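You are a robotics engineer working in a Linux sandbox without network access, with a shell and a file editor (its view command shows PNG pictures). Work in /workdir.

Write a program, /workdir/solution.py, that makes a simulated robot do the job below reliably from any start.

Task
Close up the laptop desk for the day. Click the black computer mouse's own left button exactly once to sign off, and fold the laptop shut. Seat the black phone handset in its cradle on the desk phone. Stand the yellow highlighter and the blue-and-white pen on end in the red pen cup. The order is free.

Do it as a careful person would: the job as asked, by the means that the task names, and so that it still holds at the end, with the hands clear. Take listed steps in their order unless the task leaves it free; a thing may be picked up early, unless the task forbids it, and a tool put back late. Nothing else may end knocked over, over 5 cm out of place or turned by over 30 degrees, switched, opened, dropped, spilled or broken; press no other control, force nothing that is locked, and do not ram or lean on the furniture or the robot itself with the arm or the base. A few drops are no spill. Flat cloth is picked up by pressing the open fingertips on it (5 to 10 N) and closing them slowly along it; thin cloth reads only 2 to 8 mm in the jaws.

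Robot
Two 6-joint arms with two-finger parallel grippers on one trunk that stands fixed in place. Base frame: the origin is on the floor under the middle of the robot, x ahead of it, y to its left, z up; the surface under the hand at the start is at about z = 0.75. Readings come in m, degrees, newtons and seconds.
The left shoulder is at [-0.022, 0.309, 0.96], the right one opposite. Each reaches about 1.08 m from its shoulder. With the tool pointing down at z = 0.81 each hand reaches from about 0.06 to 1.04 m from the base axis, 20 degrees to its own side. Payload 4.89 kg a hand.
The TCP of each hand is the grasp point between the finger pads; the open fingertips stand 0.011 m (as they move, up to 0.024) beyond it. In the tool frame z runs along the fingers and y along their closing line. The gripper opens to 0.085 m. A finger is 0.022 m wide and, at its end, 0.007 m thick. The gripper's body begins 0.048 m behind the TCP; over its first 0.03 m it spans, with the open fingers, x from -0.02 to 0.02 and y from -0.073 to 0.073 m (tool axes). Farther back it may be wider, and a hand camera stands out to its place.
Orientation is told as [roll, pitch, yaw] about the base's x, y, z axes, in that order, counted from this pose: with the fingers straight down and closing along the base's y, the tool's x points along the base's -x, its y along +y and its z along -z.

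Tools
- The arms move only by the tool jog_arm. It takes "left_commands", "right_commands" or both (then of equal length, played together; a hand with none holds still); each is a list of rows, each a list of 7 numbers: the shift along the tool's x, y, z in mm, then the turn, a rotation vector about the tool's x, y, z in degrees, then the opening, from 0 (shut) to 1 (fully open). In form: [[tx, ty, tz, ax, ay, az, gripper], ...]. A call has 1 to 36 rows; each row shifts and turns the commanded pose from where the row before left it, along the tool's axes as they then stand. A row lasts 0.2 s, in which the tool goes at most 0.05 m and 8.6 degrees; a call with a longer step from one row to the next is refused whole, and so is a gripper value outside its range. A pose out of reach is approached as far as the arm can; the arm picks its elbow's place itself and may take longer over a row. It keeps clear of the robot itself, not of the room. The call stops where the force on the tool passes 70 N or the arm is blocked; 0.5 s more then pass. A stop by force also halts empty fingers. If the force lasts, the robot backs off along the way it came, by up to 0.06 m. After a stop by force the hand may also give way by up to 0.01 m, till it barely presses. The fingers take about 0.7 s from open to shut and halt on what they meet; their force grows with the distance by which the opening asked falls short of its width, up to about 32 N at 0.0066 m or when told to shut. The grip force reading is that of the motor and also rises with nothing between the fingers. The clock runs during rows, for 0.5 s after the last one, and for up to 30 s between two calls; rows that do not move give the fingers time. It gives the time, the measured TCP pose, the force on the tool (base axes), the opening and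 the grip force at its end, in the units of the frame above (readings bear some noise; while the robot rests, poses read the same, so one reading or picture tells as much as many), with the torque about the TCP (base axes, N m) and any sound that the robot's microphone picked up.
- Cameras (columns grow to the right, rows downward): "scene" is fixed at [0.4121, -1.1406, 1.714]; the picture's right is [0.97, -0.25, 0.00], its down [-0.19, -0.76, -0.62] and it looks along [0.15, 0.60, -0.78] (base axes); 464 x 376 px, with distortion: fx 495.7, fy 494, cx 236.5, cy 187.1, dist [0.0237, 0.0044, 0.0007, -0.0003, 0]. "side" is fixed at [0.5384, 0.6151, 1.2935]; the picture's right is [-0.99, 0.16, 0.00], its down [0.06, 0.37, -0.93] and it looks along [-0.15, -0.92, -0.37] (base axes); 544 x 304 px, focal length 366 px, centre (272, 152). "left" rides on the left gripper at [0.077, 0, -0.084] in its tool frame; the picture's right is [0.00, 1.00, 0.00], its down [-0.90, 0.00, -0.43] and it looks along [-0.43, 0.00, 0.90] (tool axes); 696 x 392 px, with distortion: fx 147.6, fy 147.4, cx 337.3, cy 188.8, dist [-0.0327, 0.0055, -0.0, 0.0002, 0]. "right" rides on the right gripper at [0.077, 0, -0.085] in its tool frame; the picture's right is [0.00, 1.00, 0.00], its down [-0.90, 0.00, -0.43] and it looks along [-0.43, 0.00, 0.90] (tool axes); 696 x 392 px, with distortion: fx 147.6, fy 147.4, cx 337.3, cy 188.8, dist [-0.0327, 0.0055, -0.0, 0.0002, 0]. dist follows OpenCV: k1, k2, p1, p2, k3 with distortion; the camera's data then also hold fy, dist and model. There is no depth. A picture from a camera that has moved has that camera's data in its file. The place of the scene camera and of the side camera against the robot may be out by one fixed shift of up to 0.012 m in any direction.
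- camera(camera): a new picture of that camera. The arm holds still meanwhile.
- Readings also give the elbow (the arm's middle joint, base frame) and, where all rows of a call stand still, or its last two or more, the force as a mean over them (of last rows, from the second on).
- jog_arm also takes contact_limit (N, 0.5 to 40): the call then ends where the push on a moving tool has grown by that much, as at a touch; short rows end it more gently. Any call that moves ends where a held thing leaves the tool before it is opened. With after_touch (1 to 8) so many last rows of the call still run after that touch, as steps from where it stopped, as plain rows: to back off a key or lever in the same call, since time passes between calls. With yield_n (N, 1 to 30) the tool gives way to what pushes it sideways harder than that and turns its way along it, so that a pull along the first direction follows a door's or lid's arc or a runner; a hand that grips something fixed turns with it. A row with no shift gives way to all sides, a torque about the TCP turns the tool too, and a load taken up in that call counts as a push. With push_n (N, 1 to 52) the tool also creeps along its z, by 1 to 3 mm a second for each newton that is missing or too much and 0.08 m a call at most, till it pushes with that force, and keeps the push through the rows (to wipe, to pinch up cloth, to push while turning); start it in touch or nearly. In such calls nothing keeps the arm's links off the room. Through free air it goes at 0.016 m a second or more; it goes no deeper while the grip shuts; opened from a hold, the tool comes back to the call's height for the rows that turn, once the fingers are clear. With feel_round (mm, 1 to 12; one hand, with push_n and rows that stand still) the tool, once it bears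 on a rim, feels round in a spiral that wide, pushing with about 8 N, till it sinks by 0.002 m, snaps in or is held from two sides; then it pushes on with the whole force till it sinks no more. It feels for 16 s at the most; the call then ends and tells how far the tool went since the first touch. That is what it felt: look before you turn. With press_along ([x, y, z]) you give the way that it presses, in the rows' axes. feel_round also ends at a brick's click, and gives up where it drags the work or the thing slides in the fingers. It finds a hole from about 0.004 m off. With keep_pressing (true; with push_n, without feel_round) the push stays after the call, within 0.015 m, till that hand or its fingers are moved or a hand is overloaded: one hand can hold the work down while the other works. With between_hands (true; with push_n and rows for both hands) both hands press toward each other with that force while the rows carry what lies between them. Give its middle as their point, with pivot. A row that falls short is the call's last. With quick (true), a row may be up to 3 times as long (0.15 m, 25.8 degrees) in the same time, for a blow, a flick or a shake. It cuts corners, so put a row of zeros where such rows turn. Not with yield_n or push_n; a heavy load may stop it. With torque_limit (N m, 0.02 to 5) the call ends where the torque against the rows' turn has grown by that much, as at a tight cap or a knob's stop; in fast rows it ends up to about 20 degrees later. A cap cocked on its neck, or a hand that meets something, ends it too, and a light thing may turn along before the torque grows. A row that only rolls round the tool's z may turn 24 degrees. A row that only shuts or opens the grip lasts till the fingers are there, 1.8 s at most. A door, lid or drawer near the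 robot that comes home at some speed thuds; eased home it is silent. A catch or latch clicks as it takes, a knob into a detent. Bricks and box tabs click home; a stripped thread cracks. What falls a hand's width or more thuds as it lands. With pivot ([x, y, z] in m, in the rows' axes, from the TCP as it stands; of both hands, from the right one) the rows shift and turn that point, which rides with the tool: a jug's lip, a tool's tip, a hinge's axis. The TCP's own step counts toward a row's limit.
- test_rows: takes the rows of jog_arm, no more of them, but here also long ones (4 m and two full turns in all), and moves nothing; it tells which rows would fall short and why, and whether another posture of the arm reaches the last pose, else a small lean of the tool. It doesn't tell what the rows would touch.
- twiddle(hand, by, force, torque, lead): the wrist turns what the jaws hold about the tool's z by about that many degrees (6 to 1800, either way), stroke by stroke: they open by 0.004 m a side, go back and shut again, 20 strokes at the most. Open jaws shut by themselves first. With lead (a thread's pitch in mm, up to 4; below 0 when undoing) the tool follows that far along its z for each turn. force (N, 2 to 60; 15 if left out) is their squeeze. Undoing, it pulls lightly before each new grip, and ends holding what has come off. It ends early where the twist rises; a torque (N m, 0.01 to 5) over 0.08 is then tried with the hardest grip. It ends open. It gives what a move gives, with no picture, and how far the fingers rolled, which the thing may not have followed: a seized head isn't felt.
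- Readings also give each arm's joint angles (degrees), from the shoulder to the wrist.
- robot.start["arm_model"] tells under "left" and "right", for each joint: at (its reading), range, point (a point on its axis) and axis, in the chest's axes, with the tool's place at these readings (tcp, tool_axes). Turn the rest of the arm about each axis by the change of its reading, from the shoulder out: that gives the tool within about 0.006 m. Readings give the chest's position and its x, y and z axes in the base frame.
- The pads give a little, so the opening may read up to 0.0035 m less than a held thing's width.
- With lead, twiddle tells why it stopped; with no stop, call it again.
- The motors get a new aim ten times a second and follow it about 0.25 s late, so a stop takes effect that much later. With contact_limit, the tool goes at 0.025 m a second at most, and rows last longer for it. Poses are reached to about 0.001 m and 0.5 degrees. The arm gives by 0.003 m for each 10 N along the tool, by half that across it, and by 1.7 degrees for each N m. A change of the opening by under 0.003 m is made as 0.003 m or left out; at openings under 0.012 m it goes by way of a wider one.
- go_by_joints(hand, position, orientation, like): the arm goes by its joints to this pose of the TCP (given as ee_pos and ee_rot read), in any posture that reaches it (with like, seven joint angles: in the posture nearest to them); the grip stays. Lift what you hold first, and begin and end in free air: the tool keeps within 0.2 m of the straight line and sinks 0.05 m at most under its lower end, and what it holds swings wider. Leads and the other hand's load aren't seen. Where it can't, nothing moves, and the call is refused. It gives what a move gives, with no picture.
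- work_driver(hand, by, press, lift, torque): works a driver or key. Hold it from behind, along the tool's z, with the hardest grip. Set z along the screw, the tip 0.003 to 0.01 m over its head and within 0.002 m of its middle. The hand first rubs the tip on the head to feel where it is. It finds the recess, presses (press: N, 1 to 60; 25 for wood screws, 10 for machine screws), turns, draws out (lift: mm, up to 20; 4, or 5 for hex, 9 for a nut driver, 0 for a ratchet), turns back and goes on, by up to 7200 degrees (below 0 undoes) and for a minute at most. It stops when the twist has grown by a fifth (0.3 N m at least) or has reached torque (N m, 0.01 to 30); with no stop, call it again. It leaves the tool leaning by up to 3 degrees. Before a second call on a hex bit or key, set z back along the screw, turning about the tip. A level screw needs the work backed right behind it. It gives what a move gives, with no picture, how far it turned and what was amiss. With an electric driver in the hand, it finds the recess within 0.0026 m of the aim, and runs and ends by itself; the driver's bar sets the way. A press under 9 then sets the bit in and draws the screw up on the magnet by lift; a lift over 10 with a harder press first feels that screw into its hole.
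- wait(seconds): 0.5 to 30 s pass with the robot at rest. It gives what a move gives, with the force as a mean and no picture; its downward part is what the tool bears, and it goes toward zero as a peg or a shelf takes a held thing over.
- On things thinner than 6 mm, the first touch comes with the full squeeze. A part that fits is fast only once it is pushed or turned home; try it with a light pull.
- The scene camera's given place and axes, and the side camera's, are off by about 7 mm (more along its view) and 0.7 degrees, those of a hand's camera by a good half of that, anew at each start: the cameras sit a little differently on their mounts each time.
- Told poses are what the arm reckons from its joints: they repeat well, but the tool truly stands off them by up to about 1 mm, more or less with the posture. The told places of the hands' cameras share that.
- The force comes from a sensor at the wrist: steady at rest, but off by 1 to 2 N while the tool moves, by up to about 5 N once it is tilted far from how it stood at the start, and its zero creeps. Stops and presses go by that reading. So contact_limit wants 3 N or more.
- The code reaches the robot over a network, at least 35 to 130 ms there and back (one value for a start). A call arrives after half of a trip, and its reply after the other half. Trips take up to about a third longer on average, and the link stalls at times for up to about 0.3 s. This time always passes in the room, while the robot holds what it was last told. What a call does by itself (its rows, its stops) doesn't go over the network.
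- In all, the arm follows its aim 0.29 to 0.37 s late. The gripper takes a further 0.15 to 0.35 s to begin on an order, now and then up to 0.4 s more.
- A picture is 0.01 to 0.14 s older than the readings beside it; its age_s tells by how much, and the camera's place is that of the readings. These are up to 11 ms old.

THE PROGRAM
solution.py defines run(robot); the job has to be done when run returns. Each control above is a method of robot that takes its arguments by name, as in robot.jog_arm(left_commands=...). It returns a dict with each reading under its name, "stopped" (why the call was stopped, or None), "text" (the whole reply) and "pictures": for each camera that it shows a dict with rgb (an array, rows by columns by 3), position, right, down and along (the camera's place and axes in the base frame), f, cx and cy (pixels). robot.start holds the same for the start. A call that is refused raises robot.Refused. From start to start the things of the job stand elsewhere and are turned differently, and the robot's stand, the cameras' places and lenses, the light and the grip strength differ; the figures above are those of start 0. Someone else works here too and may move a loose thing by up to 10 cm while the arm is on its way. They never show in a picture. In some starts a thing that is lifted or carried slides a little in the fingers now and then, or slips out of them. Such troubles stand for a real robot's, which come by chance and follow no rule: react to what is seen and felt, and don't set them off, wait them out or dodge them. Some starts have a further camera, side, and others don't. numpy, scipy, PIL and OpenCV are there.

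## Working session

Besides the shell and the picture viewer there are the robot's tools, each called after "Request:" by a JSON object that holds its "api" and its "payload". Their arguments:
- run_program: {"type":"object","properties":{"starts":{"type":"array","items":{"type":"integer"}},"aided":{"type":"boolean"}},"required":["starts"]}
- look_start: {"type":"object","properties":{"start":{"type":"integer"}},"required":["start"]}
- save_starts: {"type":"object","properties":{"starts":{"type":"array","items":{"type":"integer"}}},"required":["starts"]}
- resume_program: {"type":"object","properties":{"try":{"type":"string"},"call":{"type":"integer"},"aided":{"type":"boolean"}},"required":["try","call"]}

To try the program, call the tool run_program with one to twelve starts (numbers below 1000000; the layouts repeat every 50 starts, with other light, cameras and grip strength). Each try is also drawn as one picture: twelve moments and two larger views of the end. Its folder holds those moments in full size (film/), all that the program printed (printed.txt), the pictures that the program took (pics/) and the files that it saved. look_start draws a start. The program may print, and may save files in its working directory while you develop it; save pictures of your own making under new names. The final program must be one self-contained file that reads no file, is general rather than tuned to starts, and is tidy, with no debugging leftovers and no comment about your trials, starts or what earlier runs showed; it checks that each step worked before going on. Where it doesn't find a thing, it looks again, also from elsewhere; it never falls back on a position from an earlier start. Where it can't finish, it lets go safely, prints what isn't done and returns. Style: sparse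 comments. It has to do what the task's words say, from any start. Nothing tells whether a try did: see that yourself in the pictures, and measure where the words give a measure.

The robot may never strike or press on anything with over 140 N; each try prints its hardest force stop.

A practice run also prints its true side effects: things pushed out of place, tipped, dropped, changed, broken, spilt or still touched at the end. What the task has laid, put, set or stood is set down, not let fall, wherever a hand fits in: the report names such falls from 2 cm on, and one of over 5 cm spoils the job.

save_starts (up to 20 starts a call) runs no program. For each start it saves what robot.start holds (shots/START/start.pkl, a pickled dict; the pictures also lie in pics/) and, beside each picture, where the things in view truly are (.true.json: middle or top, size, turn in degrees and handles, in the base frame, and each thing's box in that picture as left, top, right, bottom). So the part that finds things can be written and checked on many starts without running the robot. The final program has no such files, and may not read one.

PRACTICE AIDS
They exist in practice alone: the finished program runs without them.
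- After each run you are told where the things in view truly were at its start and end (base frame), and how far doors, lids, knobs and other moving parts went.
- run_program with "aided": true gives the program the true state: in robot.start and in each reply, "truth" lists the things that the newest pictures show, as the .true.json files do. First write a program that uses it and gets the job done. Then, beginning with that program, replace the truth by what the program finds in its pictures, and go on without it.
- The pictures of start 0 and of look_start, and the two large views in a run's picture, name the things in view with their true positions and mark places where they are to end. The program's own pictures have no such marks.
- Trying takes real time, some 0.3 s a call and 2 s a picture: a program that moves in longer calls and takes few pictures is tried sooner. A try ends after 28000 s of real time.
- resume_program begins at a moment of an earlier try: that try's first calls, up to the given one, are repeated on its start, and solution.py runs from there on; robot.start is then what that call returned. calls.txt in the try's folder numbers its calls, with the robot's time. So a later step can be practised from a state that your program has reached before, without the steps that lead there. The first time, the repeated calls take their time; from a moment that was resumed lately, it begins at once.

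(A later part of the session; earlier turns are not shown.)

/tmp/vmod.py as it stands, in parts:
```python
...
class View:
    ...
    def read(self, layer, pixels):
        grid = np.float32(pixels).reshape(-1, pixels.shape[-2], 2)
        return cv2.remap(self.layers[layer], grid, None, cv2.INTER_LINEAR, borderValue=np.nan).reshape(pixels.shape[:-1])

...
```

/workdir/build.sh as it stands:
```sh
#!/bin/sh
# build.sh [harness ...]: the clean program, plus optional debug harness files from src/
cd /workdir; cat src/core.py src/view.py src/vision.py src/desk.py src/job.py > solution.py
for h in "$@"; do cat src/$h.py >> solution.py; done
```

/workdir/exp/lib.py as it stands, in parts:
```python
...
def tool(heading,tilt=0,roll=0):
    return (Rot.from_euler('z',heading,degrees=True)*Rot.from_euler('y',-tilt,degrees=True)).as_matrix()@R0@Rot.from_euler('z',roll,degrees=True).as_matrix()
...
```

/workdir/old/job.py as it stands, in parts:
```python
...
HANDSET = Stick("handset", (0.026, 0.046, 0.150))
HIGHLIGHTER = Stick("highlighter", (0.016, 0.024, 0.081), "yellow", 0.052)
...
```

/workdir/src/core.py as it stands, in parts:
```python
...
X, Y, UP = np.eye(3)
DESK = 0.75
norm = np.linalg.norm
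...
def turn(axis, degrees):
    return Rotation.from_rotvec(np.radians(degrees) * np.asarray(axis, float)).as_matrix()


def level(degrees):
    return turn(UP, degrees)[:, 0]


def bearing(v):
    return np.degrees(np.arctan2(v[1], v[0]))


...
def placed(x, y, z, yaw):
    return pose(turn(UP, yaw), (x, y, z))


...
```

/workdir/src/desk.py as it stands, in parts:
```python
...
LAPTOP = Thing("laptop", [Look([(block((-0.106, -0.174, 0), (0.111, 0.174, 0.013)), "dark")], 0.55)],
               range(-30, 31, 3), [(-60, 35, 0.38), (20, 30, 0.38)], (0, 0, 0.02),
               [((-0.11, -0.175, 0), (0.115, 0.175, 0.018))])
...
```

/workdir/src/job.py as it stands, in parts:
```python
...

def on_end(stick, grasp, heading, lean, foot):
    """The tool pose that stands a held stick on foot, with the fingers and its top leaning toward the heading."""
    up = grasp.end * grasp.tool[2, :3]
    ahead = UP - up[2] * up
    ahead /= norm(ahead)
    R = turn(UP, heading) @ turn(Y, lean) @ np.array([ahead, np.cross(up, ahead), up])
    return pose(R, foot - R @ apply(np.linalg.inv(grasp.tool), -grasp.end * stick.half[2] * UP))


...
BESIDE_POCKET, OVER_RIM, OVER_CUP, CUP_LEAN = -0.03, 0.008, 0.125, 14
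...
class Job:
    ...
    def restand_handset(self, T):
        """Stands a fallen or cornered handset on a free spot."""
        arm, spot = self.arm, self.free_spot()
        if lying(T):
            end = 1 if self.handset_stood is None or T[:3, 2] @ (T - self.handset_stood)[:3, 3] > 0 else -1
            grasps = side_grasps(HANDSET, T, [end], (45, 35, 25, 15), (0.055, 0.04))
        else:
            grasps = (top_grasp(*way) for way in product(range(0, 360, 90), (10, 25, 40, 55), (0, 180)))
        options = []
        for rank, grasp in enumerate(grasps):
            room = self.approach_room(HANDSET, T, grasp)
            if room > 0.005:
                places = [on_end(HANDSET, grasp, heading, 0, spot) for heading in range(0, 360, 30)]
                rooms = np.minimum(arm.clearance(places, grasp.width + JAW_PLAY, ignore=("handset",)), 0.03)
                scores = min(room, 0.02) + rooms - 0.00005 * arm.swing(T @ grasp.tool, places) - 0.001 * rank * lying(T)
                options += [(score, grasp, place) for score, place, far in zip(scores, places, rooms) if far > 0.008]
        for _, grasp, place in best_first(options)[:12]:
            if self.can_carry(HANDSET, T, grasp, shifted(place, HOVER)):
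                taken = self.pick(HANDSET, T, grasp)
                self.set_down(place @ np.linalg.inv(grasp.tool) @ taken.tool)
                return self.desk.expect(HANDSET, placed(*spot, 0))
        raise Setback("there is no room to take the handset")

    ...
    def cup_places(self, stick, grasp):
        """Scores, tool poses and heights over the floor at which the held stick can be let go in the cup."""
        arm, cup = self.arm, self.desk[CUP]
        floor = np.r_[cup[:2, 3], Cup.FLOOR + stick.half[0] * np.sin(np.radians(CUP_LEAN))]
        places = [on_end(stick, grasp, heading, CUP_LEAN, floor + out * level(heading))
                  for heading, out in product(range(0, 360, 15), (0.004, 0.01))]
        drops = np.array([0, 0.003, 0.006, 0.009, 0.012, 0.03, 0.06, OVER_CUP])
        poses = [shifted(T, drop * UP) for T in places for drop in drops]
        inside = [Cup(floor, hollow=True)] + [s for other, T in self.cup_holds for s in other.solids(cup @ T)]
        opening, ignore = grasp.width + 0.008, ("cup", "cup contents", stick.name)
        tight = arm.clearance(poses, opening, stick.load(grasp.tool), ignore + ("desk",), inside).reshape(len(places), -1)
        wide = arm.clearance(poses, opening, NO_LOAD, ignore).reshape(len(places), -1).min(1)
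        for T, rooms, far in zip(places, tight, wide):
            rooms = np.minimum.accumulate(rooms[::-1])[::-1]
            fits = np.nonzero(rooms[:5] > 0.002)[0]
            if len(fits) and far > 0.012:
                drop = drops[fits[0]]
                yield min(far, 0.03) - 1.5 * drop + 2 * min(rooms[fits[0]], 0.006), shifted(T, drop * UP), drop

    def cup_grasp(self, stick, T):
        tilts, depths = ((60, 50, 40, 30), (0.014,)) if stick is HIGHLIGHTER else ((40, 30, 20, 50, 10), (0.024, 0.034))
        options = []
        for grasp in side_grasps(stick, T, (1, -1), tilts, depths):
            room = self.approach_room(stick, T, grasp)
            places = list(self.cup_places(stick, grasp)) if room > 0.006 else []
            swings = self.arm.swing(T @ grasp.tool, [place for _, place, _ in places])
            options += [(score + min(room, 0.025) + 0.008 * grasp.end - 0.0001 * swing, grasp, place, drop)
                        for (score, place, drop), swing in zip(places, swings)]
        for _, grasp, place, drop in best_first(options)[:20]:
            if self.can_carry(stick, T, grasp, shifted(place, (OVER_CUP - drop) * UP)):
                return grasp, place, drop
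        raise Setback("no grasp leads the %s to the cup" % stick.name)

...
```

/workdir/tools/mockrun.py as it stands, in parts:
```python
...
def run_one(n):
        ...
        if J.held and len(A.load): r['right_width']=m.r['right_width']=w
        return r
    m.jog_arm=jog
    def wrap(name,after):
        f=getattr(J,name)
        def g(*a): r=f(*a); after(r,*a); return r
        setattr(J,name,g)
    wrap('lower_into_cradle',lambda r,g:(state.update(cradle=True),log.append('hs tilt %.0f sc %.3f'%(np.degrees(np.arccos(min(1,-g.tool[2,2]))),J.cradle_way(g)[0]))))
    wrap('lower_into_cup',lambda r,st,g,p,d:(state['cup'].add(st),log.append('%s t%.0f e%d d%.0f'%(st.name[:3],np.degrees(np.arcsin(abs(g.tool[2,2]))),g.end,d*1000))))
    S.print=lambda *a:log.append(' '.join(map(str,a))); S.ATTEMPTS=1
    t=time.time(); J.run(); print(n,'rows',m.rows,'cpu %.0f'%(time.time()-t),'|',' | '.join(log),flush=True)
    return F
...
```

```bash
cd /workdir && python3 - <<'E'
s=open('src/job.py').read()
s=s.replace('''def on_end(stick, grasp, heading, lean, foot):
    """The tool pose that stands a held stick on foot, with the fingers and its top leaning toward the heading."""''','''def on_end(stick, grasp, foot, heading, lean=0, toward=0):
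    """The tool pose that stands a held stick on foot, with the fingers pointing along the heading."""''')
s=s.replace('''    R = turn(UP, heading) @ turn(Y, lean) @ np.array([ahead, np.cross(up, ahead), up])''','''    R = turn(level(toward + 90), lean) @ turn(UP, heading) @ np.array([ahead, np.cross(up, ahead), up])''')
s=s.replace('on_end(HANDSET, grasp, heading, 0, spot)','on_end(HANDSET, grasp, spot, heading)')
s=s.replace('''        places = [on_end(stick, grasp, heading, CUP_LEAN, floor + out * level(heading))
                  for heading, out in product(range(0, 360, 15), (0.004, 0.01))]
''','''        ways = list(product(range(0, 360, 15), ((0, 0.004), (0, 0.01), (60, 0.012), (-60, 0.012), (110, 0.012), (-110, 0.012))))
        places = [on_end(stick, grasp, floor + out * level(heading + side), heading, CUP_LEAN, heading + side)
                  for heading, (side, out) in ways]
''')
s=s.replace('''        for T, rooms, far in zip(places, tight, wide):''','''        for T, rooms, far in zip(places, tight, wide):''')
s=s.replace('''((40, 30, 20, 50, 10), (0.024, 0.034))''','''((50, 40, 30, 20), (0.024,))''')
s=s.replace('''        tilts, depths = ((60, 50, 40, 30), (0.014,)) if stick is HIGHLIGHTER else ((50, 40, 30, 20), (0.024,))
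''','''        tilts, depths = ((60, 50, 40, 30), [0.014]) if stick is HIGHLIGHTER else ((40, 30, 20, 10), [0.024])
''')
open('src/job.py','w').write(s)
m=open('tools/mockrun.py').read()
m=m.replace("d*1000))))","d*1000)+' tool%.0f'%np.degrees(np.arccos(-p[2,2])))))")
open('tools/mockrun.py','w').write(m)
E
./build.sh; export OMP_NUM_THREADS=1; (python3 tools/mockrun.py 10 31 100-115 > v/a.txt 2>&1 &) ; python3 tools/mockrun.py 200-217 > v/b.txt 2>&1; sleep 15; cat v/a.txt v/b.txt
```

```text
10 rows 751 cpu 11 | hs tilt 4 sc 0.018 | lid y0.00 t50 x-1 | hig t60 e1 d0 tool16 | pen t40 e1 d12 tool44 | All done.
31 rows 732 cpu 12 | hs tilt 4 sc 0.018 | lid y0.00 t50 x-1 | hig t60 e1 d0 tool16 | pen t40 e1 d12 tool44 | All done.
100 rows 708 cpu 12 | hs tilt 16 sc 0.011 | lid y0.00 t50 x-1 | hig t60 e1 d0 tool16 | pen t40 e1 d6 tool36 | All done.
101 rows 722 cpu 16 | hs tilt 12 sc 0.016 | lid y0.00 t50 x-1 | hig t60 e1 d0 tool16 | pen t40 e1 d6 tool36 | All done.
102 rows 795 cpu 14 | RESTAND | hs tilt 16 sc 0.011 | lid y0.00 t50 x-1 | hig t60 e1 d0 tool16 | pen t40 e1 d6 tool36 | All done.
103 rows 731 cpu 13 | hs tilt 16 sc 0.011 | lid y0.00 t50 x-1 | hig t60 e1 d0 tool16 | pen t40 e1 d6 tool36 | All done.
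104 rows 721 cpu 11 | hs tilt 0 sc 0.018 | lid y0.00 t50 x-1 | hig t60 e1 d0 tool16 | pen t40 e1 d6 tool36 | All done.
105 rows 728 cpu 11 | hs tilt 16 sc 0.011 | lid y0.00 t50 x-1 | hig t60 e1 d0 tool16 | pen t40 e1 d6 tool36 | All done.
106 rows 734 cpu 11 | hs tilt 0 sc 0.018 | lid y0.00 t50 x-1 | hig t60 e1 d0 tool16 | pen t40 e1 d6 tool36 | All done.
107 rows 719 cpu 11 | hs tilt 0 sc 0.018 | lid y0.00 t50 x-1 | hig t60 e1 d0 tool16 | pen t40 e1 d6 tool36 | All done.
108 rows 711 cpu 12 | hs tilt 0 sc 0.018 | lid y0.00 t50 x-1 | hig t60 e1 d0 tool16 | pen t30 e1 d6 tool46 | All done.
109 rows 735 cpu 13 | hs tilt 0 sc 0.018 | lid y0.00 t50 x-1 | hig t60 e1 d0 tool16 | pen t40 e1 d6 tool36 | All done.
110 rows 717 cpu 17 | hs tilt 20 sc 0.007 | lid y0.00 t50 x-1 | hig t60 e1 d0 tool16 | pen t40 e1 d6 tool36 | All done.
111 rows 731 cpu 13 | hs tilt 4 sc 0.018 | lid y0.00 t50 x-1 | hig t60 e1 d0 tool16 | pen t40 e1 d6 tool36 | All done.
112 rows 710 cpu 17 | hs tilt 4 sc 0.018 | lid y0.00 t50 x-1 | hig t60 e1 d0 tool16 | pen t10 e1 d6 tool66 | All done.
113 rows 742 cpu 10 | hs tilt 0 sc 0.018 | lid y0.00 t50 x-1 | hig t60 e1 d0 tool16 | pen t40 e1 d6 tool36 | All done.
114 rows 718 cpu 11 | hs tilt 0 sc 0.018 | lid y0.00 t50 x-1 | hig t60 e1 d0 tool16 | pen t40 e1 d6 tool36 | All done.
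200 rows 684 cpu 9 | hs tilt 4 sc 0.018 | lid y0.00 t50 x-1 | hig t60 e1 d0 tool16 | pen t40 e1 d6 tool36 | All done.
201 rows 672 cpu 10 | hs tilt 16 sc 0.011 | lid y0.03 t50 x-1 | hig t50 e1 d6 tool26 | pen t40 e1 d6 tool36 | All done.
202 rows 683 cpu 9 | hs tilt 0 sc 0.018 | lid y0.00 t50 x-1 | hig t60 e1 d0 tool16 | pen t30 e1 d6 tool46 | All done.
203 rows 626 cpu 9 | hs tilt 0 sc 0.018 | lid y0.00 t50 x-1 | Setback: no grasp leads the highlighter to the cup | pen t30 e1 d0 tool46 | Not done: stand the highlighter in the cup
204 rows 605 cpu 8 | hs tilt 0 sc 0.018 | lid y0.00 t50 x-1 | Setback: no grasp leads the highlighter to the cup | pen t40 e1 d0 tool36 | Not done: stand the highlighter in the cup
205 rows 746 cpu 12 | hs tilt 12 sc 0.014 | lid y0.00 t50 x-1 | hig t60 e1 d0 tool16 | pen t30 e1 d6 tool46 | All done.
206 rows 737 cpu 14 | hs tilt 4 sc 0.018 | lid y0.00 t50 x-1 | hig t50 e1 d6 tool26 | pen t20 e1 d6 tool56 | All done.
207 rows 847 cpu 16 | RESTAND | hs tilt 16 sc 0.011 | lid y0.00 t50 x-1 | hig t60 e1 d0 tool16 | pen t40 e1 d6 tool36 | All done.
208 rows 674 cpu 13 | hs tilt 16 sc 0.011 | lid y0.06 t50 x-1 | hig t60 e1 d0 tool16 | pen t40 e1 d6 tool36 | All done.
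209 rows 737 cpu 11 | hs tilt 4 sc 0.018 | lid y0.00 t50 x-1 | hig t60 e1 d0 tool16 | pen t40 e1 d6 tool36 | All done.
210 rows 757 cpu 11 | hs tilt 4 sc 0.018 | lid y0.00 t50 x-1 | hig t60 e1 d0 tool16 | pen t30 e1 d6 tool46 | All done.
211 rows 755 cpu 11 | hs tilt 4 sc 0.018 | lid y0.03 t50 x-1 | hig t60 e1 d0 tool16 | pen t30 e-1 d6 tool46 | All done.
212 rows 685 cpu 8 | hs tilt 16 sc 0.011 | lid y0.00 t50 x-1 | Setback: no grasp leads the highlighter to the cup | pen t40 e1 d0 tool36 | Not done: stand the highlighter in the cup
213 rows 761 cpu 15 | hs tilt 0 sc 0.018 | lid y0.00 t50 x-1 | hig t60 e1 d0 tool16 | pen t40 e1 d6 tool36 | All done.
214 rows 733 cpu 9 | hs tilt 20 sc 0.007 | lid y0.00 t50 x-1 | hig t60 e1 d0 tool16 | pen t20 e1 d6 tool56 | All done.
215 rows 689 cpu 13 | hs tilt 0 sc 0.018 | lid y0.03 t50 x-1 | hig t50 e1 d6 tool26 | pen t40 e1 d6 tool36 | All done.
216 rows 717 cpu 12 | hs tilt 0 sc 0.018 | lid y0.00 t50 x-1 | hig t50 e1 d6 tool26 | pen t40 e1 d6 tool36 | All done.
217 rows 695 cpu 8 | hs tilt 16 sc 0.011 | lid y0.06 t50 x-1 | hig t50 e1 d6 tool26 | pen t40 e1 d6 tool36 | All done.
```

```bash
cd /workdir && cat > src/debug.py <<'E'


# ======== debug harness (not part of the program)
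import pickle, sys as _sys
np.set_printoptions(precision=1, suppress=True, linewidth=200)
LOG = open('log.txt', 'a', buffering=1); TRUTH = {}; _print = print; STATE = {'n': 0, 'time': 0}
def log(*a): LOG.write('%5.0f ' % STATE['time'] + ' '.join(map(str, a)) + '\n')
def print(*a): log('>>>', *a); _print(*a)
def true_frame(name):
    T = TRUTH
    try:
        if name == 'cup': return placed(*T['pen cup']['centre'][:2], DESK, 0)
        if name == 'mouse': t = T['computer mouse']; return placed(*t['centre'][:2], DESK, t['yaw'] + 90)
        if name == 'mat': t = T['mouse mat']; return placed(*t['centre'][:2], DESK, t['yaw'] + 90)
        if name == 'laptop': t = T['laptop lid']; return placed(t['pivot'][0] - .109, t['centre'][1], DESK, 0)
        if name == 'phone': t = T['phone cradle']; return placed(*t['top'][:2], DESK, t['yaw'] + 90)
        if name == 'handset': t = T['phone handset']; return placed(*t['centre'][:2], DESK, t['yaw'] + 90)
        if name == 'highlighter': t = T[name]; return placed(*(np.array(t['centre']) - .004 * level(t['yaw'] + 180))[:2], DESK, t['yaw'] + 180)
        if name == 'pen': t = T[name]; return placed(*t['centre'][:2], DESK, t['yaw'] - 90)
    except KeyError: return None
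def error(name, F):
    G = true_frame(name)
    if G is None: return F[:2, 3].round(3).tolist(), round(bearing(F[:3, 0]))
    sym = {'cup': 1, 'mouse': 180, 'handset': 180, 'mat': 180}.get(name, 360); D = np.linalg.inv(G) @ F
    return np.r_[D[:2, 3] * 1000, (bearing(D[:3, 0]) + sym / 2) % sym - sym / 2]
def after(cls, name, hook):
    f = getattr(cls, name)
    def g(s, *a, **k):
        r = f(s, *a, **k); hook(s, r, *a, **k); return r
    setattr(cls, name, g)
def callers():
    f, out = _sys._getframe(1), []
    while f:
        if f.f_code.co_name in ('tour', 'confirm', 'glimpse', 'in_cup', 'in_cradle'): out.append(f.f_code.co_name)
        if f.f_code.co_name in ('find', 'confirm', 'in_cup'): out.append((f.f_locals.get('thing') or f.f_locals.get('stick')).name)
        f = f.f_back
    return ' '.join(out)
_init = Job.__init__
def init(s, robot):
    _init(s, robot); s.arm.job = s
    def take(r):
        STATE['time'] = r.get('time', STATE['time'])
        for t in r.get('truth') or []:
            o = TRUTH.get(t['name']); c = lambda t: np.array(t.get('centre', t.get('top')))
            if o is not None and norm(c(o) - c(t)) > 0.003 and t['name'] != 'laptop lid' and not s.held and 'cap' not in t['name'] and 'key' not in t['name']:
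                log('  moved', t['name'], c(o).tolist(), '->', c(t).tolist(), o.get('yaw'), t.get('yaw'), t.get('tilt'), 'tcp', r.get('right_ee_pos'))
            TRUTH[t['name']] = t
    take(robot.start)
    jog, camera = robot.jog_arm, robot.camera
    def jog_arm(**a):
        r = jog(**a); take(r)
        if r['stopped'] and ('contact_limit' not in a or 'left the' in r['stopped']): log('  STOP', r['stopped'][:80], r.get('right_ee_pos'))
        if 'contact_limit' in a: log('   feel', a['contact_limit'], 'touch' if r['stopped'] else 'free', r['right_ee_pos'], r['right_ft_force'], r['right_width'])
        if r.get('heard'): log('  HEARD', r['heard'])
        return r
    def cam(**a):
        r = camera(**a); take(r); p = dict(r['pictures']['right']); p.pop('rgb'); STATE['n'] += 1
        p.update(pose=s.arm.pose, width=s.arm.width, truth=dict(TRUTH), tag=callers(), mount=s.desk.mount)
        pickle.dump(p, open('%02d_%s.pkl' % (STATE['n'], p['tag'].replace(' ', '_')), 'wb'))
        return r
    robot.jog_arm, robot.camera = jog_arm, cam
Job.__init__ = init
after(Desk, 'sightings', lambda s, r, th, views, near=None: log(' see', th.name, 'pic', STATE['n'], len(views), 'views look', [l is r[0].look for l in th.looks].index(True), 'margin %.2f/%.2f' % (r[0].margin, r[1].margin if len(r) > 1 else -9), error(th.name, r[0].frame)))
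after(Desk, 'note', lambda s, r, th, *a: th is LAPTOP and log(' lid', s.lid_angle, TRUTH.get('laptop lid', {}).get('now')))
after(Desk, 'in_cup', lambda s, r, st: log(' in_cup', st.name, r, 'pic', STATE['n'], TRUTH.get(st.name, {}).get('tilt')))
after(Desk, 'in_cradle', lambda s, r: log(' in_cradle', r, 'pic', STATE['n'], {k: TRUTH.get('phone handset', {}).get(k) for k in ('centre', 'tilt')}))
after(Job, 'pick', lambda s, r, st, T, g: log(' picked', st.name, 'width', r.width, 'end', r.end, 'axis tilt %.0f' % np.degrees(np.arccos(min(1, abs(r.tool[2, 2])))), (r.tool[:3, 3] - g.tool[:3, 3]) * 1000))
E
./build.sh debug && python3 -c "import solution"
```

```text
(no output)
```

Request:
{"api": "run_program", "payload": {"starts": [0,4,6,8], "aided": true}}

```text
start 0: the program ran to its end; ended at 582 s after 368 calls; force stops 0; side effects: none; picture: runs/010_start0/film.png
truly, at the start (base frame, m): computer mouse left key middle [0.407, -0.578, 0.784], slid to -0.0 (shut 0.0, open 0.002); phone handset middle [0.585, -0.681, 0.825], turned -25.0 degrees; phone cradle top [0.839, -0.854, 0.762], turned -140.0 degrees; laptop lid middle [0.866, -0.56, 0.879], turned to 75.0 degrees (shut 0.0, open 125.0); highlighter middle [0.363, -0.369, 0.758], turned 178.0 degrees; pen cup middle [0.282, -0.17, 0.803], turned 121.0 degrees; pen middle [0.36, -0.06, 0.755], turned 180.0 degrees; laser copier power key middle [0.556, -0.825, 0.988], slid to -0.0 (shut 0.0, open 0.003); task lamp head middle [0.712, -0.675, 1.356], turned to -0.0 degrees (shut -30.0, open 40.0); computer mouse right key middle [0.418, -0.597, 0.784], slid to -0.0 (shut 0.0, open 0.002); computer mouse middle [0.39, -0.6, 0.771], turned -60.0 degrees; keyboard alt key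 middle [0.486, -0.044, 0.767], slid to -0.0 (shut 0.0, open 0.003); keyboard z key middle [0.505, -0.037, 0.768], slid to -0.0 (shut 0.0, open 0.003); keyboard x key middle [0.511, -0.055, 0.768], slid to -0.0 (shut 0.0, open 0.003); keyboard ctrl key middle [0.476, -0.012, 0.767], slid to -0.0 (shut 0.0, open 0.003); keyboard c key middle [0.517, -0.073, 0.768], slid to -0.0 (shut 0.0, open 0.003)
truly, at the end (base frame, m): computer mouse left key middle [0.407, -0.578, 0.784], slid to -0.0 (shut 0.0, open 0.002); phone handset middle [0.836, -0.855, 0.837], turned 38.0 degrees; phone cradle top [0.839, -0.854, 0.762], turned -140.0 degrees; laptop lid middle [0.785, -0.56, 0.775], turned to -0.0 degrees (shut 0.0, open 125.0); highlighter middle [0.363, -0.369, 0.758], turned 178.0 degrees; pen cup middle [0.287, -0.236, 0.803], turned 121.0 degrees; pen middle [0.274, -0.216, 0.822], turned -139.0 degrees; highlighter cap middle [0.333, -0.368, 0.758], turned 178.0 degrees; keyboard right alt key middle [0.533, -0.198, 0.767], slid to -0.0 (shut 0.0, open 0.003); keyboard right ctrl key middle [0.543, -0.23, 0.767], slid to -0.0 (shut 0.0, open 0.003); keyboard space key middle [0.51, -0.121, 0.767], slid to -0.0 (shut 0.0, open 0.003); keyboard left key middle [0.554, -0.267, 0.767], slid to -0.0 (shut 0.0, open 0.003); keyboard down key middle [0.56, -0.285, 0.767], slid to -0.0 (shut 0.0, open 0.003); keyboard comma key middle [0.544, -0.164, 0.768], slid to -0.0 (shut 0.0, open 0.003); keyboard point key middle [0.55, -0.182, 0.768], slid to -0.0 (shut 0.0, open 0.003); keyboard m key middle [0.539, -0.146, 0.768], slid to -0.0 (shut 0.0, open 0.003)
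truly, parts that move: computer mouse left key slides from 0 (shut) to 2 (open) mm: -0 at the start, -0 to -0 on the way, -0 at the end; laptop lid turns from 0 (shut) to 125 (open) degrees: 75 at the start, -0 to 75 on the way, -0 at the end; laser copier power key slides from 0 (shut) to 3 (open) mm: -0 at the start, -0 to -0 on the way, -0 at the end; task lamp head turns from -30 (shut) to 40 (open) degrees: -0 at the start, -0 to -0 on the way, -0 at the end; computer mouse right key slides from 0 (shut) to 2 (open) mm: -0 at the start, -0 to -0 on the way, -0 at the end; keyboard alt key slides from 0 (shut) to 3 (open) mm: -0 at the start, -0 to -0 on the way, -0 at the end; keyboard z key slides from 0 (shut) to 3 (open) mm: -0 at the start, -0 to -0 on the way, -0 at the end; keyboard x key slides from 0 (shut) to 3 (open) mm: -0 at the start, -0 to -0 on the way, -0 at the end
Setback: the laptop has moved
Setback: the laptop is not in sight
Setback: the laptop is not in sight
Setback: the laptop is not in sight
Setback: the laptop is not in sight
Setback: the laptop is not in sight
Not done: shut the laptop

start 4: the program ran to its end; ended at 787 s after 458 calls; force stops 0; side effects: none; picture: runs/010_start4/film.png
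truly, at the start (base frame, m): computer mouse left key middle [0.407, -0.527, 0.784], slid to -0.0 (shut 0.0, open 0.002); phone handset middle [0.526, -0.447, 0.825], turned -127.0 degrees; phone cradle top [0.839, -0.803, 0.762], turned -140.0 degrees; laptop lid middle [0.866, -0.51, 0.879], turned to 75.0 degrees (shut 0.0, open 125.0); highlighter middle [0.364, -0.319, 0.758], turned 178.0 degrees; pen cup middle [0.343, -0.221, 0.803], turned -95.0 degrees; pen middle [0.36, -0.01, 0.755], turned -180.0 degrees; computer mouse right key middle [0.418, -0.547, 0.784], slid to -0.0 (shut 0.0, open 0.002); computer mouse middle [0.39, -0.55, 0.771], turned -60.0 degrees; laser copier power key middle [0.556, -0.775, 0.988], slid to -0.0 (shut 0.0, open 0.003); mouse mat middle [0.385, -0.51, 0.751], turned -80.0 degrees; highlighter cap middle [0.333, -0.318, 0.758], turned 178.0 degrees; task lamp head middle [0.713, -0.625, 1.356], turned to -0.0 degrees (shut -30.0, open 40.0)
truly, at the end (base frame, m): computer mouse left key middle [0.407, -0.527, 0.784], slid to -0.0 (shut 0.0, open 0.002); phone handset middle [0.84, -0.804, 0.837], turned -140.0 degrees; phone cradle top [0.84, -0.804, 0.762], turned -140.0 degrees; laptop lid middle [0.785, -0.51, 0.775], turned to -0.0 degrees (shut 0.0, open 125.0); highlighter middle [0.347, -0.229, 0.799], turned -60.0 degrees; pen cup middle [0.343, -0.221, 0.803], turned -95.0 degrees; pen middle [0.336, -0.193, 0.824], turned -172.0 degrees; highlighter cap middle [0.347, -0.229, 0.768], turned -60.0 degrees; keyboard right ctrl key middle [0.543, -0.18, 0.767], slid to -0.0 (shut 0.0, open 0.003); keyboard right alt key middle [0.533, -0.148, 0.767], slid to -0.0 (shut 0.0, open 0.003); keyboard left key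 middle [0.554, -0.216, 0.767], slid to -0.0 (shut 0.0, open 0.003); keyboard down key middle [0.56, -0.235, 0.767], slid to -0.0 (shut 0.0, open 0.003); keyboard right key middle [0.565, -0.253, 0.767], slid to -0.0 (shut 0.0, open 0.003); keyboard right shift key middle [0.563, -0.176, 0.768], slid to -0.0 (shut 0.0, open 0.003); keyboard slash key middle [0.555, -0.15, 0.768], slid to -0.0 (shut 0.0, open 0.003); mouse mat middle [0.385, -0.51, 0.751], turned -80.0 degrees
truly, parts that move: computer mouse left key slides from 0 (shut) to 2 (open) mm: -0 at the start, -0 to -0 on the way, -0 at the end; laptop lid turns from 0 (shut) to 125 (open) degrees: 75 at the start, -0 to 75 on the way, -0 at the end; computer mouse right key slides from 0 (shut) to 2 (open) mm: -0 at the start, -0 to -0 on the way, -0 at the end; laser copier power key slides from 0 (shut) to 3 (open) mm: -0 at the start, -0 to -0 on the way, -0 at the end; task lamp head turns from -30 (shut) to 40 (open) degrees: -0 at the start, -0 to -0 on the way, -0 at the end; desk stapler arm turns from 0 (shut) to 8 (open) degrees: -0 at the start, -0 to -0 on the way, -0 at the end; laser copier scan key slides from 0 (shut) to 3 (open) mm: -0 at the start, -0 to -0 on the way, -0 at the end; copier toner door turns from 0 (shut) to 90 (open) degrees: 0 at the start, 0 to 0 on the way, 0 at the end
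Setback: the handset does not go into the pocket
Setback: the handset does not go into the pocket
Setback: the handset does not go into the pocket
Setback: the laptop has moved
All done.

start 6: the program ran to its end; ended at 656 s after 391 calls; force stops 0; side effects: none; picture: runs/010_start6/film.png
truly, at the start (base frame, m): computer mouse left key middle [0.407, -0.577, 0.784], slid to -0.0 (shut 0.0, open 0.002); phone handset middle [0.641, -0.578, 0.825], turned -86.0 degrees; phone cradle top [0.839, -0.853, 0.762], turned -140.0 degrees; laptop lid middle [0.866, -0.56, 0.879], turned to 75.0 degrees (shut 0.0, open 125.0); highlighter middle [0.364, -0.369, 0.758], turned 178.0 degrees; pen cup middle [0.368, -0.226, 0.803], turned -35.0 degrees; pen middle [0.36, -0.06, 0.755], turned -180.0 degrees; keyboard alt key middle [0.486, -0.043, 0.767], slid to -0.0 (shut 0.0, open 0.003); keyboard ctrl key middle [0.476, -0.012, 0.767], slid to -0.0 (shut 0.0, open 0.003); keyboard z key middle [0.505, -0.037, 0.768], slid to -0.0 (shut 0.0, open 0.003); keyboard x key middle [0.511, -0.055, 0.768], slid to -0.0 (shut 0.0, open 0.003); keyboard shift key middle [0.497, -0.007, 0.768], slid to -0.0 (shut 0.0, open 0.003); keyboard c key middle [0.517, -0.073, 0.768], slid to -0.0 (shut 0.0, open 0.003); keyboard space key middle [0.51, -0.121, 0.767], slid to -0.0 (shut 0.0, open 0.003); keyboard v key middle [0.522, -0.091, 0.768], slid to -0.0 (shut 0.0, open 0.003); keyboard a key middle [0.523, -0.023, 0.769], slid to -0.0 (shut 0.0, open 0.003)
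truly, at the end (base frame, m): computer mouse left key middle [0.407, -0.578, 0.784], slid to -0.0 (shut 0.0, open 0.002); phone handset middle [0.837, -0.855, 0.837], turned -140.0 degrees; phone cradle top [0.839, -0.853, 0.762], turned -140.0 degrees; laptop lid middle [0.785, -0.56, 0.775], turned to -0.0 degrees (shut 0.0, open 125.0); highlighter middle [0.38, -0.237, 0.799], turned -45.0 degrees; pen cup middle [0.368, -0.226, 0.803], turned -35.0 degrees; pen middle [0.36, -0.2, 0.823], turned -164.0 degrees; highlighter cap middle [0.374, -0.231, 0.77], turned -45.0 degrees; keyboard right alt key middle [0.533, -0.198, 0.767], slid to -0.0 (shut 0.0, open 0.003); keyboard right ctrl key middle [0.543, -0.23, 0.767], slid to -0.0 (shut 0.0, open 0.003); keyboard space key middle [0.51, -0.121, 0.767], slid to -0.0 (shut 0.0, open 0.003); keyboard left key middle [0.554, -0.266, 0.767], slid to -0.0 (shut 0.0, open 0.003); keyboard point key middle [0.55, -0.182, 0.768], slid to -0.0 (shut 0.0, open 0.003); keyboard down key middle [0.56, -0.285, 0.767], slid to -0.0 (shut 0.0, open 0.003); keyboard slash key middle [0.555, -0.2, 0.768], slid to -0.0 (shut 0.0, open 0.003); keyboard comma key middle [0.544, -0.164, 0.768], slid to -0.0 (shut 0.0, open 0.003)
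truly, parts that move: computer mouse left key slides from 0 (shut) to 2 (open) mm: -0 at the start, -0 to -0 on the way, -0 at the end; laptop lid turns from 0 (shut) to 125 (open) degrees: 75 at the start, -0 to 75 on the way, -0 at the end; keyboard alt key slides from 0 (shut) to 3 (open) mm: -0 at the start, -0 to -0 on the way, -0 at the end; keyboard ctrl key slides from 0 (shut) to 3 (open) mm: -0 at the start, -0 to -0 on the way, -0 at the end; keyboard z key slides from 0 (shut) to 3 (open) mm: -0 at the start, -0 to -0 on the way, -0 at the end; keyboard x key slides from 0 (shut) to 3 (open) mm: -0 at the start, -0 to -0 on the way, -0 at the end; keyboard shift key slides from 0 (shut) to 3 (open) mm: -0 at the start, -0 to -0 on the way, -0 at the end; keyboard c key slides from 0 (shut) to 3 (open) mm: -0 at the start, -0 to -0 on the way, -0 at the end
Setback: the mouse has moved
Setback: the laptop has moved
Setback: the laptop is not in sight
Setback: the laptop is not in sight
Setback: the laptop is not in sight
Setback: the laptop is not in sight
Setback: the laptop is not in sight
Not done: shut the laptop

start 8: the program ran to its end; ended at 270 s after 147 calls; force stops 0; side effects: none; picture: runs/010_start8/film.png
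truly, at the start (base frame, m): computer mouse left key middle [0.457, -0.577, 0.784], slid to -0.0 (shut 0.0, open 0.002); phone handset middle [0.645, -0.57, 0.825], turned -21.0 degrees; phone cradle top [0.889, -0.853, 0.762], turned -140.0 degrees; laptop lid middle [0.916, -0.56, 0.879], turned to 75.0 degrees (shut 0.0, open 125.0); highlighter middle [0.414, -0.369, 0.758], turned 178.0 degrees; pen cup middle [0.347, -0.285, 0.803], turned -85.0 degrees; pen middle [0.41, -0.06, 0.755], turned -180.0 degrees; keyboard alt key middle [0.536, -0.043, 0.767], slid to -0.0 (shut 0.0, open 0.003); keyboard ctrl key middle [0.526, -0.012, 0.767], slid to -0.0 (shut 0.0, open 0.003); keyboard z key middle [0.555, -0.037, 0.768], slid to -0.0 (shut 0.0, open 0.003); keyboard shift key middle [0.547, -0.007, 0.768], slid to -0.0 (shut 0.0, open 0.003); keyboard x key middle [0.561, -0.055, 0.768], slid to -0.0 (shut 0.0, open 0.003); keyboard c key middle [0.567, -0.073, 0.768], slid to -0.0 (shut 0.0, open 0.003); keyboard space key middle [0.56, -0.121, 0.767], slid to -0.0 (shut 0.0, open 0.003); keyboard v key middle [0.572, -0.091, 0.768], slid to -0.0 (shut 0.0, open 0.003); keyboard a key middle [0.573, -0.023, 0.769], slid to -0.0 (shut 0.0, open 0.003)
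truly, at the end (base frame, m): computer mouse left key middle [0.457, -0.578, 0.784], slid to -0.0 (shut 0.0, open 0.002); phone handset middle [0.887, -0.854, 0.837], turned 39.0 degrees; phone cradle top [0.889, -0.853, 0.762], turned -140.0 degrees; laptop lid middle [0.835, -0.56, 0.775], turned to -0.0 degrees (shut 0.0, open 125.0); highlighter middle [0.414, -0.369, 0.758], turned 178.0 degrees; pen cup middle [0.347, -0.285, 0.803], turned -85.0 degrees; pen middle [0.34, -0.262, 0.822], turned -165.0 degrees; highlighter cap middle [0.383, -0.368, 0.758], turned 178.0 degrees; mouse mat middle [0.435, -0.56, 0.751], turned -80.0 degrees; keyboard right ctrl key middle [0.593, -0.23, 0.767], slid to -0.0 (shut 0.0, open 0.003); keyboard right alt key middle [0.583, -0.198, 0.767], slid to -0.0 (shut 0.0, open 0.003); keyboard left key middle [0.604, -0.266, 0.767], slid to -0.0 (shut 0.0, open 0.003); keyboard down key middle [0.61, -0.285, 0.767], slid to -0.0 (shut 0.0, open 0.003); computer mouse middle [0.44, -0.6, 0.771], turned -60.0 degrees; computer mouse right key middle [0.468, -0.597, 0.784], slid to -0.0 (shut 0.0, open 0.002); keyboard right key middle [0.615, -0.303, 0.767], slid to -0.0 (shut 0.0, open 0.003)
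truly, parts that move: computer mouse left key slides from 0 (shut) to 2 (open) mm: -0 at the start, -0 to -0 on the way, -0 at the end; laptop lid turns from 0 (shut) to 125 (open) degrees: 75 at the start, -0 to 75 on the way, -0 at the end; keyboard alt key slides from 0 (shut) to 3 (open) mm: -0 at the start, -0 to -0 on the way, -0 at the end; keyboard ctrl key slides from 0 (shut) to 3 (open) mm: -0 at the start, -0 to -0 on the way, -0 at the end; keyboard z key slides from 0 (shut) to 3 (open) mm: -0 at the start, -0 to -0 on the way, -0 at the end; keyboard shift key slides from 0 (shut) to 3 (open) mm: -0 at the start, -0 to -0 on the way, -0 at the end; keyboard x key slides from 0 (shut) to 3 (open) mm: -0 at the start, -0 to -0 on the way, -0 at the end; keyboard c key slides from 0 (shut) to 3 (open) mm: -0 at the start, -0 to -0 on the way, -0 at the end
Setback: the laptop has moved
All done.
```

```bash
cd /workdir && cut -c1-190 runs/010_start0/log.txt | head -120
```

```text
   29  see phone pic 7 7 views look 0 margin 0.07/-0.33 [-2.2  1.9  0.3]
   29  see laptop pic 7 7 views look 0 margin 0.34/-0.05 [0.6 0.  0.2]
   29  lid 75 75.0
   29  see mat pic 7 7 views look 0 margin 0.28/-0.09 [2.7 1.4 0. ]
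   29  see mouse pic 7 7 views look 0 margin 0.36/-9.00 [ 1.1 -1.1 -0.9]
   29  see cup pic 7 7 views look 0 margin 0.49/-0.77 [ 1.3  0.5 -0.5]
   29  see handset pic 7 7 views look 0 margin 0.36/-9.00 [ 1.2 -1.3 -0.1]
   29  see highlighter pic 7 7 views look 0 margin 0.35/-0.28 [1.2 0.3 0.9]
   29  see pen pic 7 7 views look 0 margin 0.33/-0.12 [ 0.4 -0.8 -0.8]
   59  see phone pic 9 2 views look 0 margin 0.28/-0.32 [-0.7  1.4  0.3]
   74  see handset pic 13 4 views look 0 margin 0.31/-0.18 [ 0.2 -0.9 -0.1]
   86    feel 5 free [0.5857, -0.6807, 0.8868] [-0.3, 0.3, 0.7] 0.07
   89  picked handset width 0.0459 end 1 axis tilt 4 [-0.2 -0.5  0.1]
   96    feel 4 touch [0.8271, -0.8226, 0.9333] [-0.2, 0.0, 0.8] 0.0459
  104    feel 4 free [0.8454, -0.8474, 0.9049] [-0.3, -0.1, -0.6] 0.0459
  105    feel 4 free [0.8455, -0.8477, 0.9024] [-0.4, 0.2, -0.7] 0.0459
  108   moved phone handset [0.842, -0.851, 0.84] -> [0.838, -0.853, 0.837] 41.0 40.0 1 tcp [0.8455, -0.8478, 0.9019]
  113  in_cradle True pic 15 {'centre': [0.836, -0.855, 0.837], 'tilt': 0}
  131  see mouse pic 18 3 views look 0 margin 0.15/0.11 [ 0.6 -0.4 -1.1]
  150  see mouse pic 21 3 views look 0 margin 0.23/-9.00 [ 0.7 -0.2 -0.9]
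  161    feel 4 free [0.4188, -0.5621, 0.8164] [0.0, 0.1, 0.6] 0.0
  164    feel 4 free [0.4189, -0.5619, 0.8368] [-0.2, 0.1, 0.1] 0.0
  164   HEARD click
  174  see laptop pic 24 2 views look 0 margin 0.18/-0.31 [-1.1  0.7  0.1]
  174  lid 75 75.0
  178 >>> Setback: the laptop has moved
  185  see laptop pic 27 2 views look 0 margin 0.14/-0.31 [-0.7  0.5  0. ]
  185  lid 75 75.0
  191    feel 8 free [0.8807, -0.5589, 1.0009] [-1.8, -0.5, -2.0] 0.0
  200    feel 40 free [0.7157, -0.559, 0.9077] [1.8, -0.2, 3.3] 0.0
  205    feel 40 free [0.6835, -0.5592, 0.8062] [-0.2, -0.2, 4.6] 0.0
  207    feel 7 touch [0.683, -0.559, 0.8035] [-2.2, 0.0, -1.0] 0.0
  216  see laptop pic 30 2 views look 0 margin -0.10/-0.37 [-0.7 -8.4  0. ]
  222  see laptop pic 32 2 views look 0 margin -0.06/-0.33 [11.6 -7.5  0. ]
  231  see laptop pic 34 2 views look 0 margin -0.17/-0.35 [-3.1 -7.  -0.9]
  257  see laptop pic 41 7 views look 0 margin -0.09/-0.34 [-0.3  0.2  0.1]
  265  see laptop pic 43 2 views look 0 margin -0.04/-0.31 [12.  -9.   0.6]
  273  see laptop pic 45 2 views look 0 margin -0.17/-0.35 [-0.6 -9.7  0. ]
  273 >>> Setback: the laptop is not in sight
  280  see laptop pic 47 2 views look 0 margin -0.11/-0.37 [-0.6 -7.7  0.2]
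  303  see laptop pic 53 6 views look 0 margin -0.11/-0.14 [  0.1 -13.3   0. ]
  312  see laptop pic 55 2 views look 0 margin -0.06/-0.33 [-0.3 -8.2  0. ]
  320  see laptop pic 57 2 views look 0 margin -0.12/-0.36 [ 9.6 -5.7  0.2]
  332  see laptop pic 59 2 views look 0 margin -0.31/-0.42 [ 0.3 18.2  0. ]
  332 >>> Setback: the laptop is not in sight
  345  see laptop pic 61 2 views look 0 margin -0.13/-0.34 [8.7 0.5 0.2]
  371  see laptop pic 68 7 views look 0 margin -0.09/-0.30 [0.  1.3 0. ]
  382  see laptop pic 70 2 views look 0 margin -0.10/-0.38 [-0.7 -8.4  0. ]
  382 >>> Setback: the laptop is not in sight
  388  see laptop pic 72 2 views look 0 margin -0.07/-0.35 [ 0.4 -7.9  0. ]
  397  see laptop pic 74 2 views look 0 margin -0.23/-0.37 [-0.6  0.5  0. ]
  423  see laptop pic 81 7 views look 0 margin -0.10/-0.33 [ 0.1 -0.   0. ]
  432  see laptop pic 83 2 views look 0 margin -0.05/-0.32 [11.2 -9.3  0.3]
  439  see laptop pic 85 2 views look 0 margin -0.16/-0.34 [7.7 0.5 0.1]
  439 >>> Setback: the laptop is not in sight
  446  see laptop pic 87 2 views look 0 margin -0.10/-0.36 [-0.4 -8.2  0.2]
  453  see laptop pic 89 2 views look 0 margin -0.06/-9.00 [11.2 -8.   0.6]
  461  see laptop pic 91 2 views look 0 margin -0.15/-0.33 [8.7 0.3 0.4]
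  484  see laptop pic 97 6 views look 0 margin -0.10/-0.14 [-0.2 -8.7  0. ]
  492  see laptop pic 99 2 views look 0 margin -0.05/-9.00 [ 0.1 -8.1  0. ]
  500  see laptop pic 101 2 views look 0 margin -0.14/-0.36 [ 8.6 -9.8  0.2]
  510  see laptop pic 103 2 views look 0 margin -0.37/-0.39 [-199.3 -482.7   36. ]
  510 >>> Setback: the laptop is not in sight
  521  see cup pic 104 1 views look 0 margin 0.47/-0.77 [ 1.   0.1 -0.5]
  522  in_cup highlighter True pic 105 90
  524  see cup pic 106 1 views look 0 margin 0.47/-0.75 [ 1.   0.1 -0.5]
  525  in_cup pen False pic 107 90
  530   moved pen cup [0.282, -0.17, 0.803] -> [0.287, -0.236, 0.803] 121.0 121.0 0 tcp [0.4, -0.0603, 0.8869]
  530  see pen pic 108 1 views look 0 margin 0.32/-0.12 [-0.  -0.7 -0.3]
  542    feel 5 free [0.3618, -0.0067, 0.7828] [-2.1, -0.3, 0.0] 0.0333
  546    feel 3 touch [0.3608, -0.0067, 0.7755] [-2.0, -0.1, 0.8] 0.0333
  549  picked pen width 0.0104 end 1 axis tilt 50 [ 0.7 -0.2 -0.1]
  554  see cup pic 110 1 views look 0 margin 0.46/-0.50 [1.4 0.5 0.4]
  557  see cup pic 111 1 views look 0 margin 0.35/-0.50 [ 1.  -0.2  0.3]
  563    feel 3 free [0.2831, -0.2257, 0.897] [0.5, -0.3, 1.4] 0.0104
  567    feel 3 touch [0.2833, -0.2262, 0.8802] [0.6, -0.6, 1.8] 0.0104
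  568   moved pen [0.279, -0.218, 0.823] -> [0.274, -0.216, 0.822] -139.0 -139.0 17 tcp [0.2833, -0.2263, 0.8802]
  581  see cup pic 112 1 views look 0 margin 0.40/-0.76 [ 1.3 -0.   0.4]
  582  in_cup pen True pic 113 17
  582 >>> Not done: shut the laptop
```

```bash
cd /workdir && cut -c1-190 runs/010_start4/log.txt | head -75
```

```text
   31  see phone pic 7 7 views look 0 margin 0.23/-0.29 [-1.1 -2.9  0.7]
   31  see laptop pic 7 7 views look 0 margin 0.20/-0.16 [-0.9 -0.9  0. ]
   31  lid 75 75.0
   31  see mat pic 7 7 views look 0 margin 0.26/-0.06 [ 0.2 -1.6  0.8]
   31  see mouse pic 7 7 views look 0 margin 0.33/-9.00 [-0.6 -1.9 -2.6]
   31  see cup pic 7 7 views look 0 margin 0.49/-0.79 [ 1.5 -1.3 -0.5]
   31  see handset pic 7 7 views look 1 margin -0.04/-0.15 [ 381.3 -150.    78. ]
   31  see highlighter pic 7 7 views look 0 margin 0.40/-0.21 [-1.7 -0.2  0.4]
   31  see pen pic 7 7 views look 0 margin 0.21/-0.14 [-0.6  0.2 -0.9]
   62  see phone pic 9 2 views look 0 margin 0.29/-0.24 [-0.3 -0.6  0.2]
   80  see handset pic 13 4 views look 2 margin -0.16/-0.19 [369.9 -13.6  37.4]
  112  see handset pic 20 7 views look 0 margin 0.36/-0.03 [ 0.6 -0.8 -2.8]
  134  see handset pic 24 4 views look 0 margin 0.30/-0.13 [ 0.4 -1.   0.2]
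  144    feel 5 free [0.5258, -0.4478, 0.887] [-0.7, 0.0, -0.2] 0.0705
  148  picked handset width 0.0461 end 1 axis tilt 4 [0.2 0.1 0.2]
  155    feel 4 touch [0.8269, -0.7732, 0.9363] [-0.4, 0.4, 0.4] 0.0461
  162    feel 4 touch [0.8458, -0.7969, 0.9287] [-0.6, -0.3, -0.7] 0.0461
  166    feel 4 touch [0.8481, -0.7995, 0.9321] [-0.7, 0.2, -0.8] 0.0461
  171    feel 4 touch [0.8433, -0.7942, 0.9365] [-0.4, -0.2, 0.8] 0.0461
  175    feel 4 touch [0.8483, -0.7946, 0.9364] [-1.0, -0.5, 0.6] 0.0461
  180    feel 4 touch [0.8426, -0.7993, 0.9334] [-0.3, 0.6, 0.1] 0.0461
  184    feel 4 touch [0.8511, -0.8028, 0.9361] [-0.7, 0.7, -1.1] 0.0461
  189    feel 4 touch [0.8403, -0.7911, 0.9362] [-0.9, -0.3, 0.4] 0.0461
  193    feel 4 touch [0.8519, -0.7971, 0.9365] [-0.7, 0.6, 0.1] 0.0461
  198    feel 4 touch [0.8458, -0.7913, 0.9364] [-1.1, -0.3, 0.2] 0.0461
  202    feel 4 touch [0.8398, -0.796, 0.936] [-0.7, -0.5, -0.2] 0.0461
  207    feel 4 touch [0.8454, -0.8024, 0.9333] [-0.8, 0.4, 0.4] 0.0461
  207 >>> Setback: the handset does not go into the pocket
  214    feel 4 free [0.5262, -0.4484, 0.9078] [-0.5, -0.3, -1.3] 0.0461
  217    feel 3 touch [0.5261, -0.4478, 0.8956] [-1.2, 0.0, 0.9] 0.0461
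  226  in_cradle False pic 26 {'centre': [0.527, -0.448, 0.825], 'tilt': 0}
  232  see phone pic 28 2 views look 0 margin 0.28/-0.23 [-0.8 -0.8  0.5]
  249  see handset pic 32 4 views look 0 margin 0.28/-0.19 [-0.1 -0.5  0. ]
  259    feel 5 free [0.5264, -0.4484, 0.8869] [-0.5, 0.3, -0.6] 0.0705
  263  picked handset width 0.0461 end 1 axis tilt 4 [0.1 0.  0.3]
  267    feel 4 touch [0.826, -0.7707, 0.9619] [-0.9, 0.0, 0.6] 0.0461
  273    feel 4 touch [0.8457, -0.7973, 0.962] [-0.4, -0.8, 0.3] 0.0461
  277    feel 4 touch [0.8479, -0.7997, 0.962] [-0.6, 0.2, 0.6] 0.0461
  281    feel 4 touch [0.8429, -0.7939, 0.9621] [-0.3, -0.7, 1.0] 0.0461
  286    feel 4 touch [0.8486, -0.7945, 0.9619] [-0.5, -0.5, 0.8] 0.0461
  290    feel 4 touch [0.8411, -0.7985, 0.9632] [-0.1, 0.0, -1.4] 0.0461
  296    feel 4 touch [0.8499, -0.8022, 0.9616] [-0.4, -0.5, 0.7] 0.0461
  300    feel 4 touch [0.8395, -0.7908, 0.9618] [-0.1, -1.3, 0.0] 0.0461
  304    feel 4 touch [0.8505, -0.7972, 0.9619] [-0.4, -0.4, 0.4] 0.0461
  309    feel 4 touch [0.8454, -0.7909, 0.9618] [-0.3, -0.2, 0.7] 0.0461
  313    feel 4 touch [0.8392, -0.7962, 0.9617] [-0.8, 0.6, 0.2] 0.0461
  317    feel 4 touch [0.8439, -0.8015, 0.9632] [0.1, -0.1, -1.1] 0.0461
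  317 >>> Setback: the handset does not go into the pocket
  324    feel 4 touch [0.5264, -0.4491, 0.9154] [-0.7, -0.3, 0.4] 0.0461
  327   moved phone handset [0.507, -0.435, 0.825] -> [0.557, -0.472, 0.763] -127.0 -127.0 90 tcp [0.5262, -0.4491, 0.9154]
  333  in_cradle False pic 34 {'centre': [0.557, -0.472, 0.763], 'tilt': 90}
  338   moved lucky bamboo [0.865, -0.995, 0.978] -> [0.869, -1.008, 0.956] -177.0 -166.0 7 tcp [0.8014, -0.8175, 0.9829]
  339  see phone pic 36 2 views look 0 margin 0.28/-0.24 [-1.2 -0.7 -0. ]
  356  see handset pic 40 4 views look 1 margin 0.37/-0.19 [ 0.1 -0.9  0.3]
  376  see handset pic 44 4 views look 1 margin 0.36/-0.18 [ 0.4 -1.   0.2]
  385    feel 5 free [0.5748, -0.4874, 0.7815] [-0.2, -0.8, -0.7] 0.0705
  389    feel 3 touch [0.5755, -0.4864, 0.7691] [0.0, -0.6, -0.3] 0.0705
  394  picked handset width 0.0461 end -1 axis tilt 55 [-0.8  0.3  0.4]
  400    feel 4 free [0.5607, -0.4584, 0.868] [0.0, 0.9, 0.1] 0.0461
  405    feel 3 touch [0.5608, -0.4587, 0.8488] [-0.1, 0.3, 0.7] 0.0461
  425  see handset pic 49 4 views look 0 margin 0.32/-0.17 [0.9 0.  0.2]
  437    feel 5 free [0.5611, -0.4711, 0.8869] [-0.5, -0.7, -0.2] 0.0705
  440  picked handset width 0.0461 end 1 axis tilt 0 [ 0.2 -0.   0.2]
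  447    feel 4 touch [0.8268, -0.7745, 0.9329] [-0.6, 0.3, 0.5] 0.0461
  452    feel 4 touch [0.8457, -0.7965, 0.9387] [-0.6, 1.4, 0.3] 0.0461
  458    feel 4 touch [0.8487, -0.8006, 0.937] [-0.5, 0.0, -1.1] 0.0461
  462    feel 4 touch [0.8433, -0.7948, 0.933] [0.0, -0.5, 0.0] 0.0461
  468    feel 4 touch [0.8491, -0.7949, 0.9331] [-1.1, 0.3, 1.5] 0.0461
  473    feel 4 touch [0.8424, -0.8, 0.9302] [-0.4, 0.9, 1.1] 0.0461
  477    feel 4 touch [0.8515, -0.8044, 0.9367] [0.2, 1.2, -1.2] 0.0461
  483    feel 4 touch [0.8399, -0.7917, 0.9327] [0.1, 0.3, 0.1] 0.0461
  489    feel 4 touch [0.8518, -0.7984, 0.9304] [-0.8, 0.7, -0.6] 0.0461
  495    feel 4 touch [0.8464, -0.7922, 0.933] [0.6, -0.2, 0.9] 0.0461
  499    feel 4 touch [0.84, -0.7963, 0.9329] [-1.1, 0.1, 0.6] 0.0461
  504    feel 4 touch [0.8451, -0.8039, 0.93] [-0.6, 0.5, 0.4] 0.0461
```

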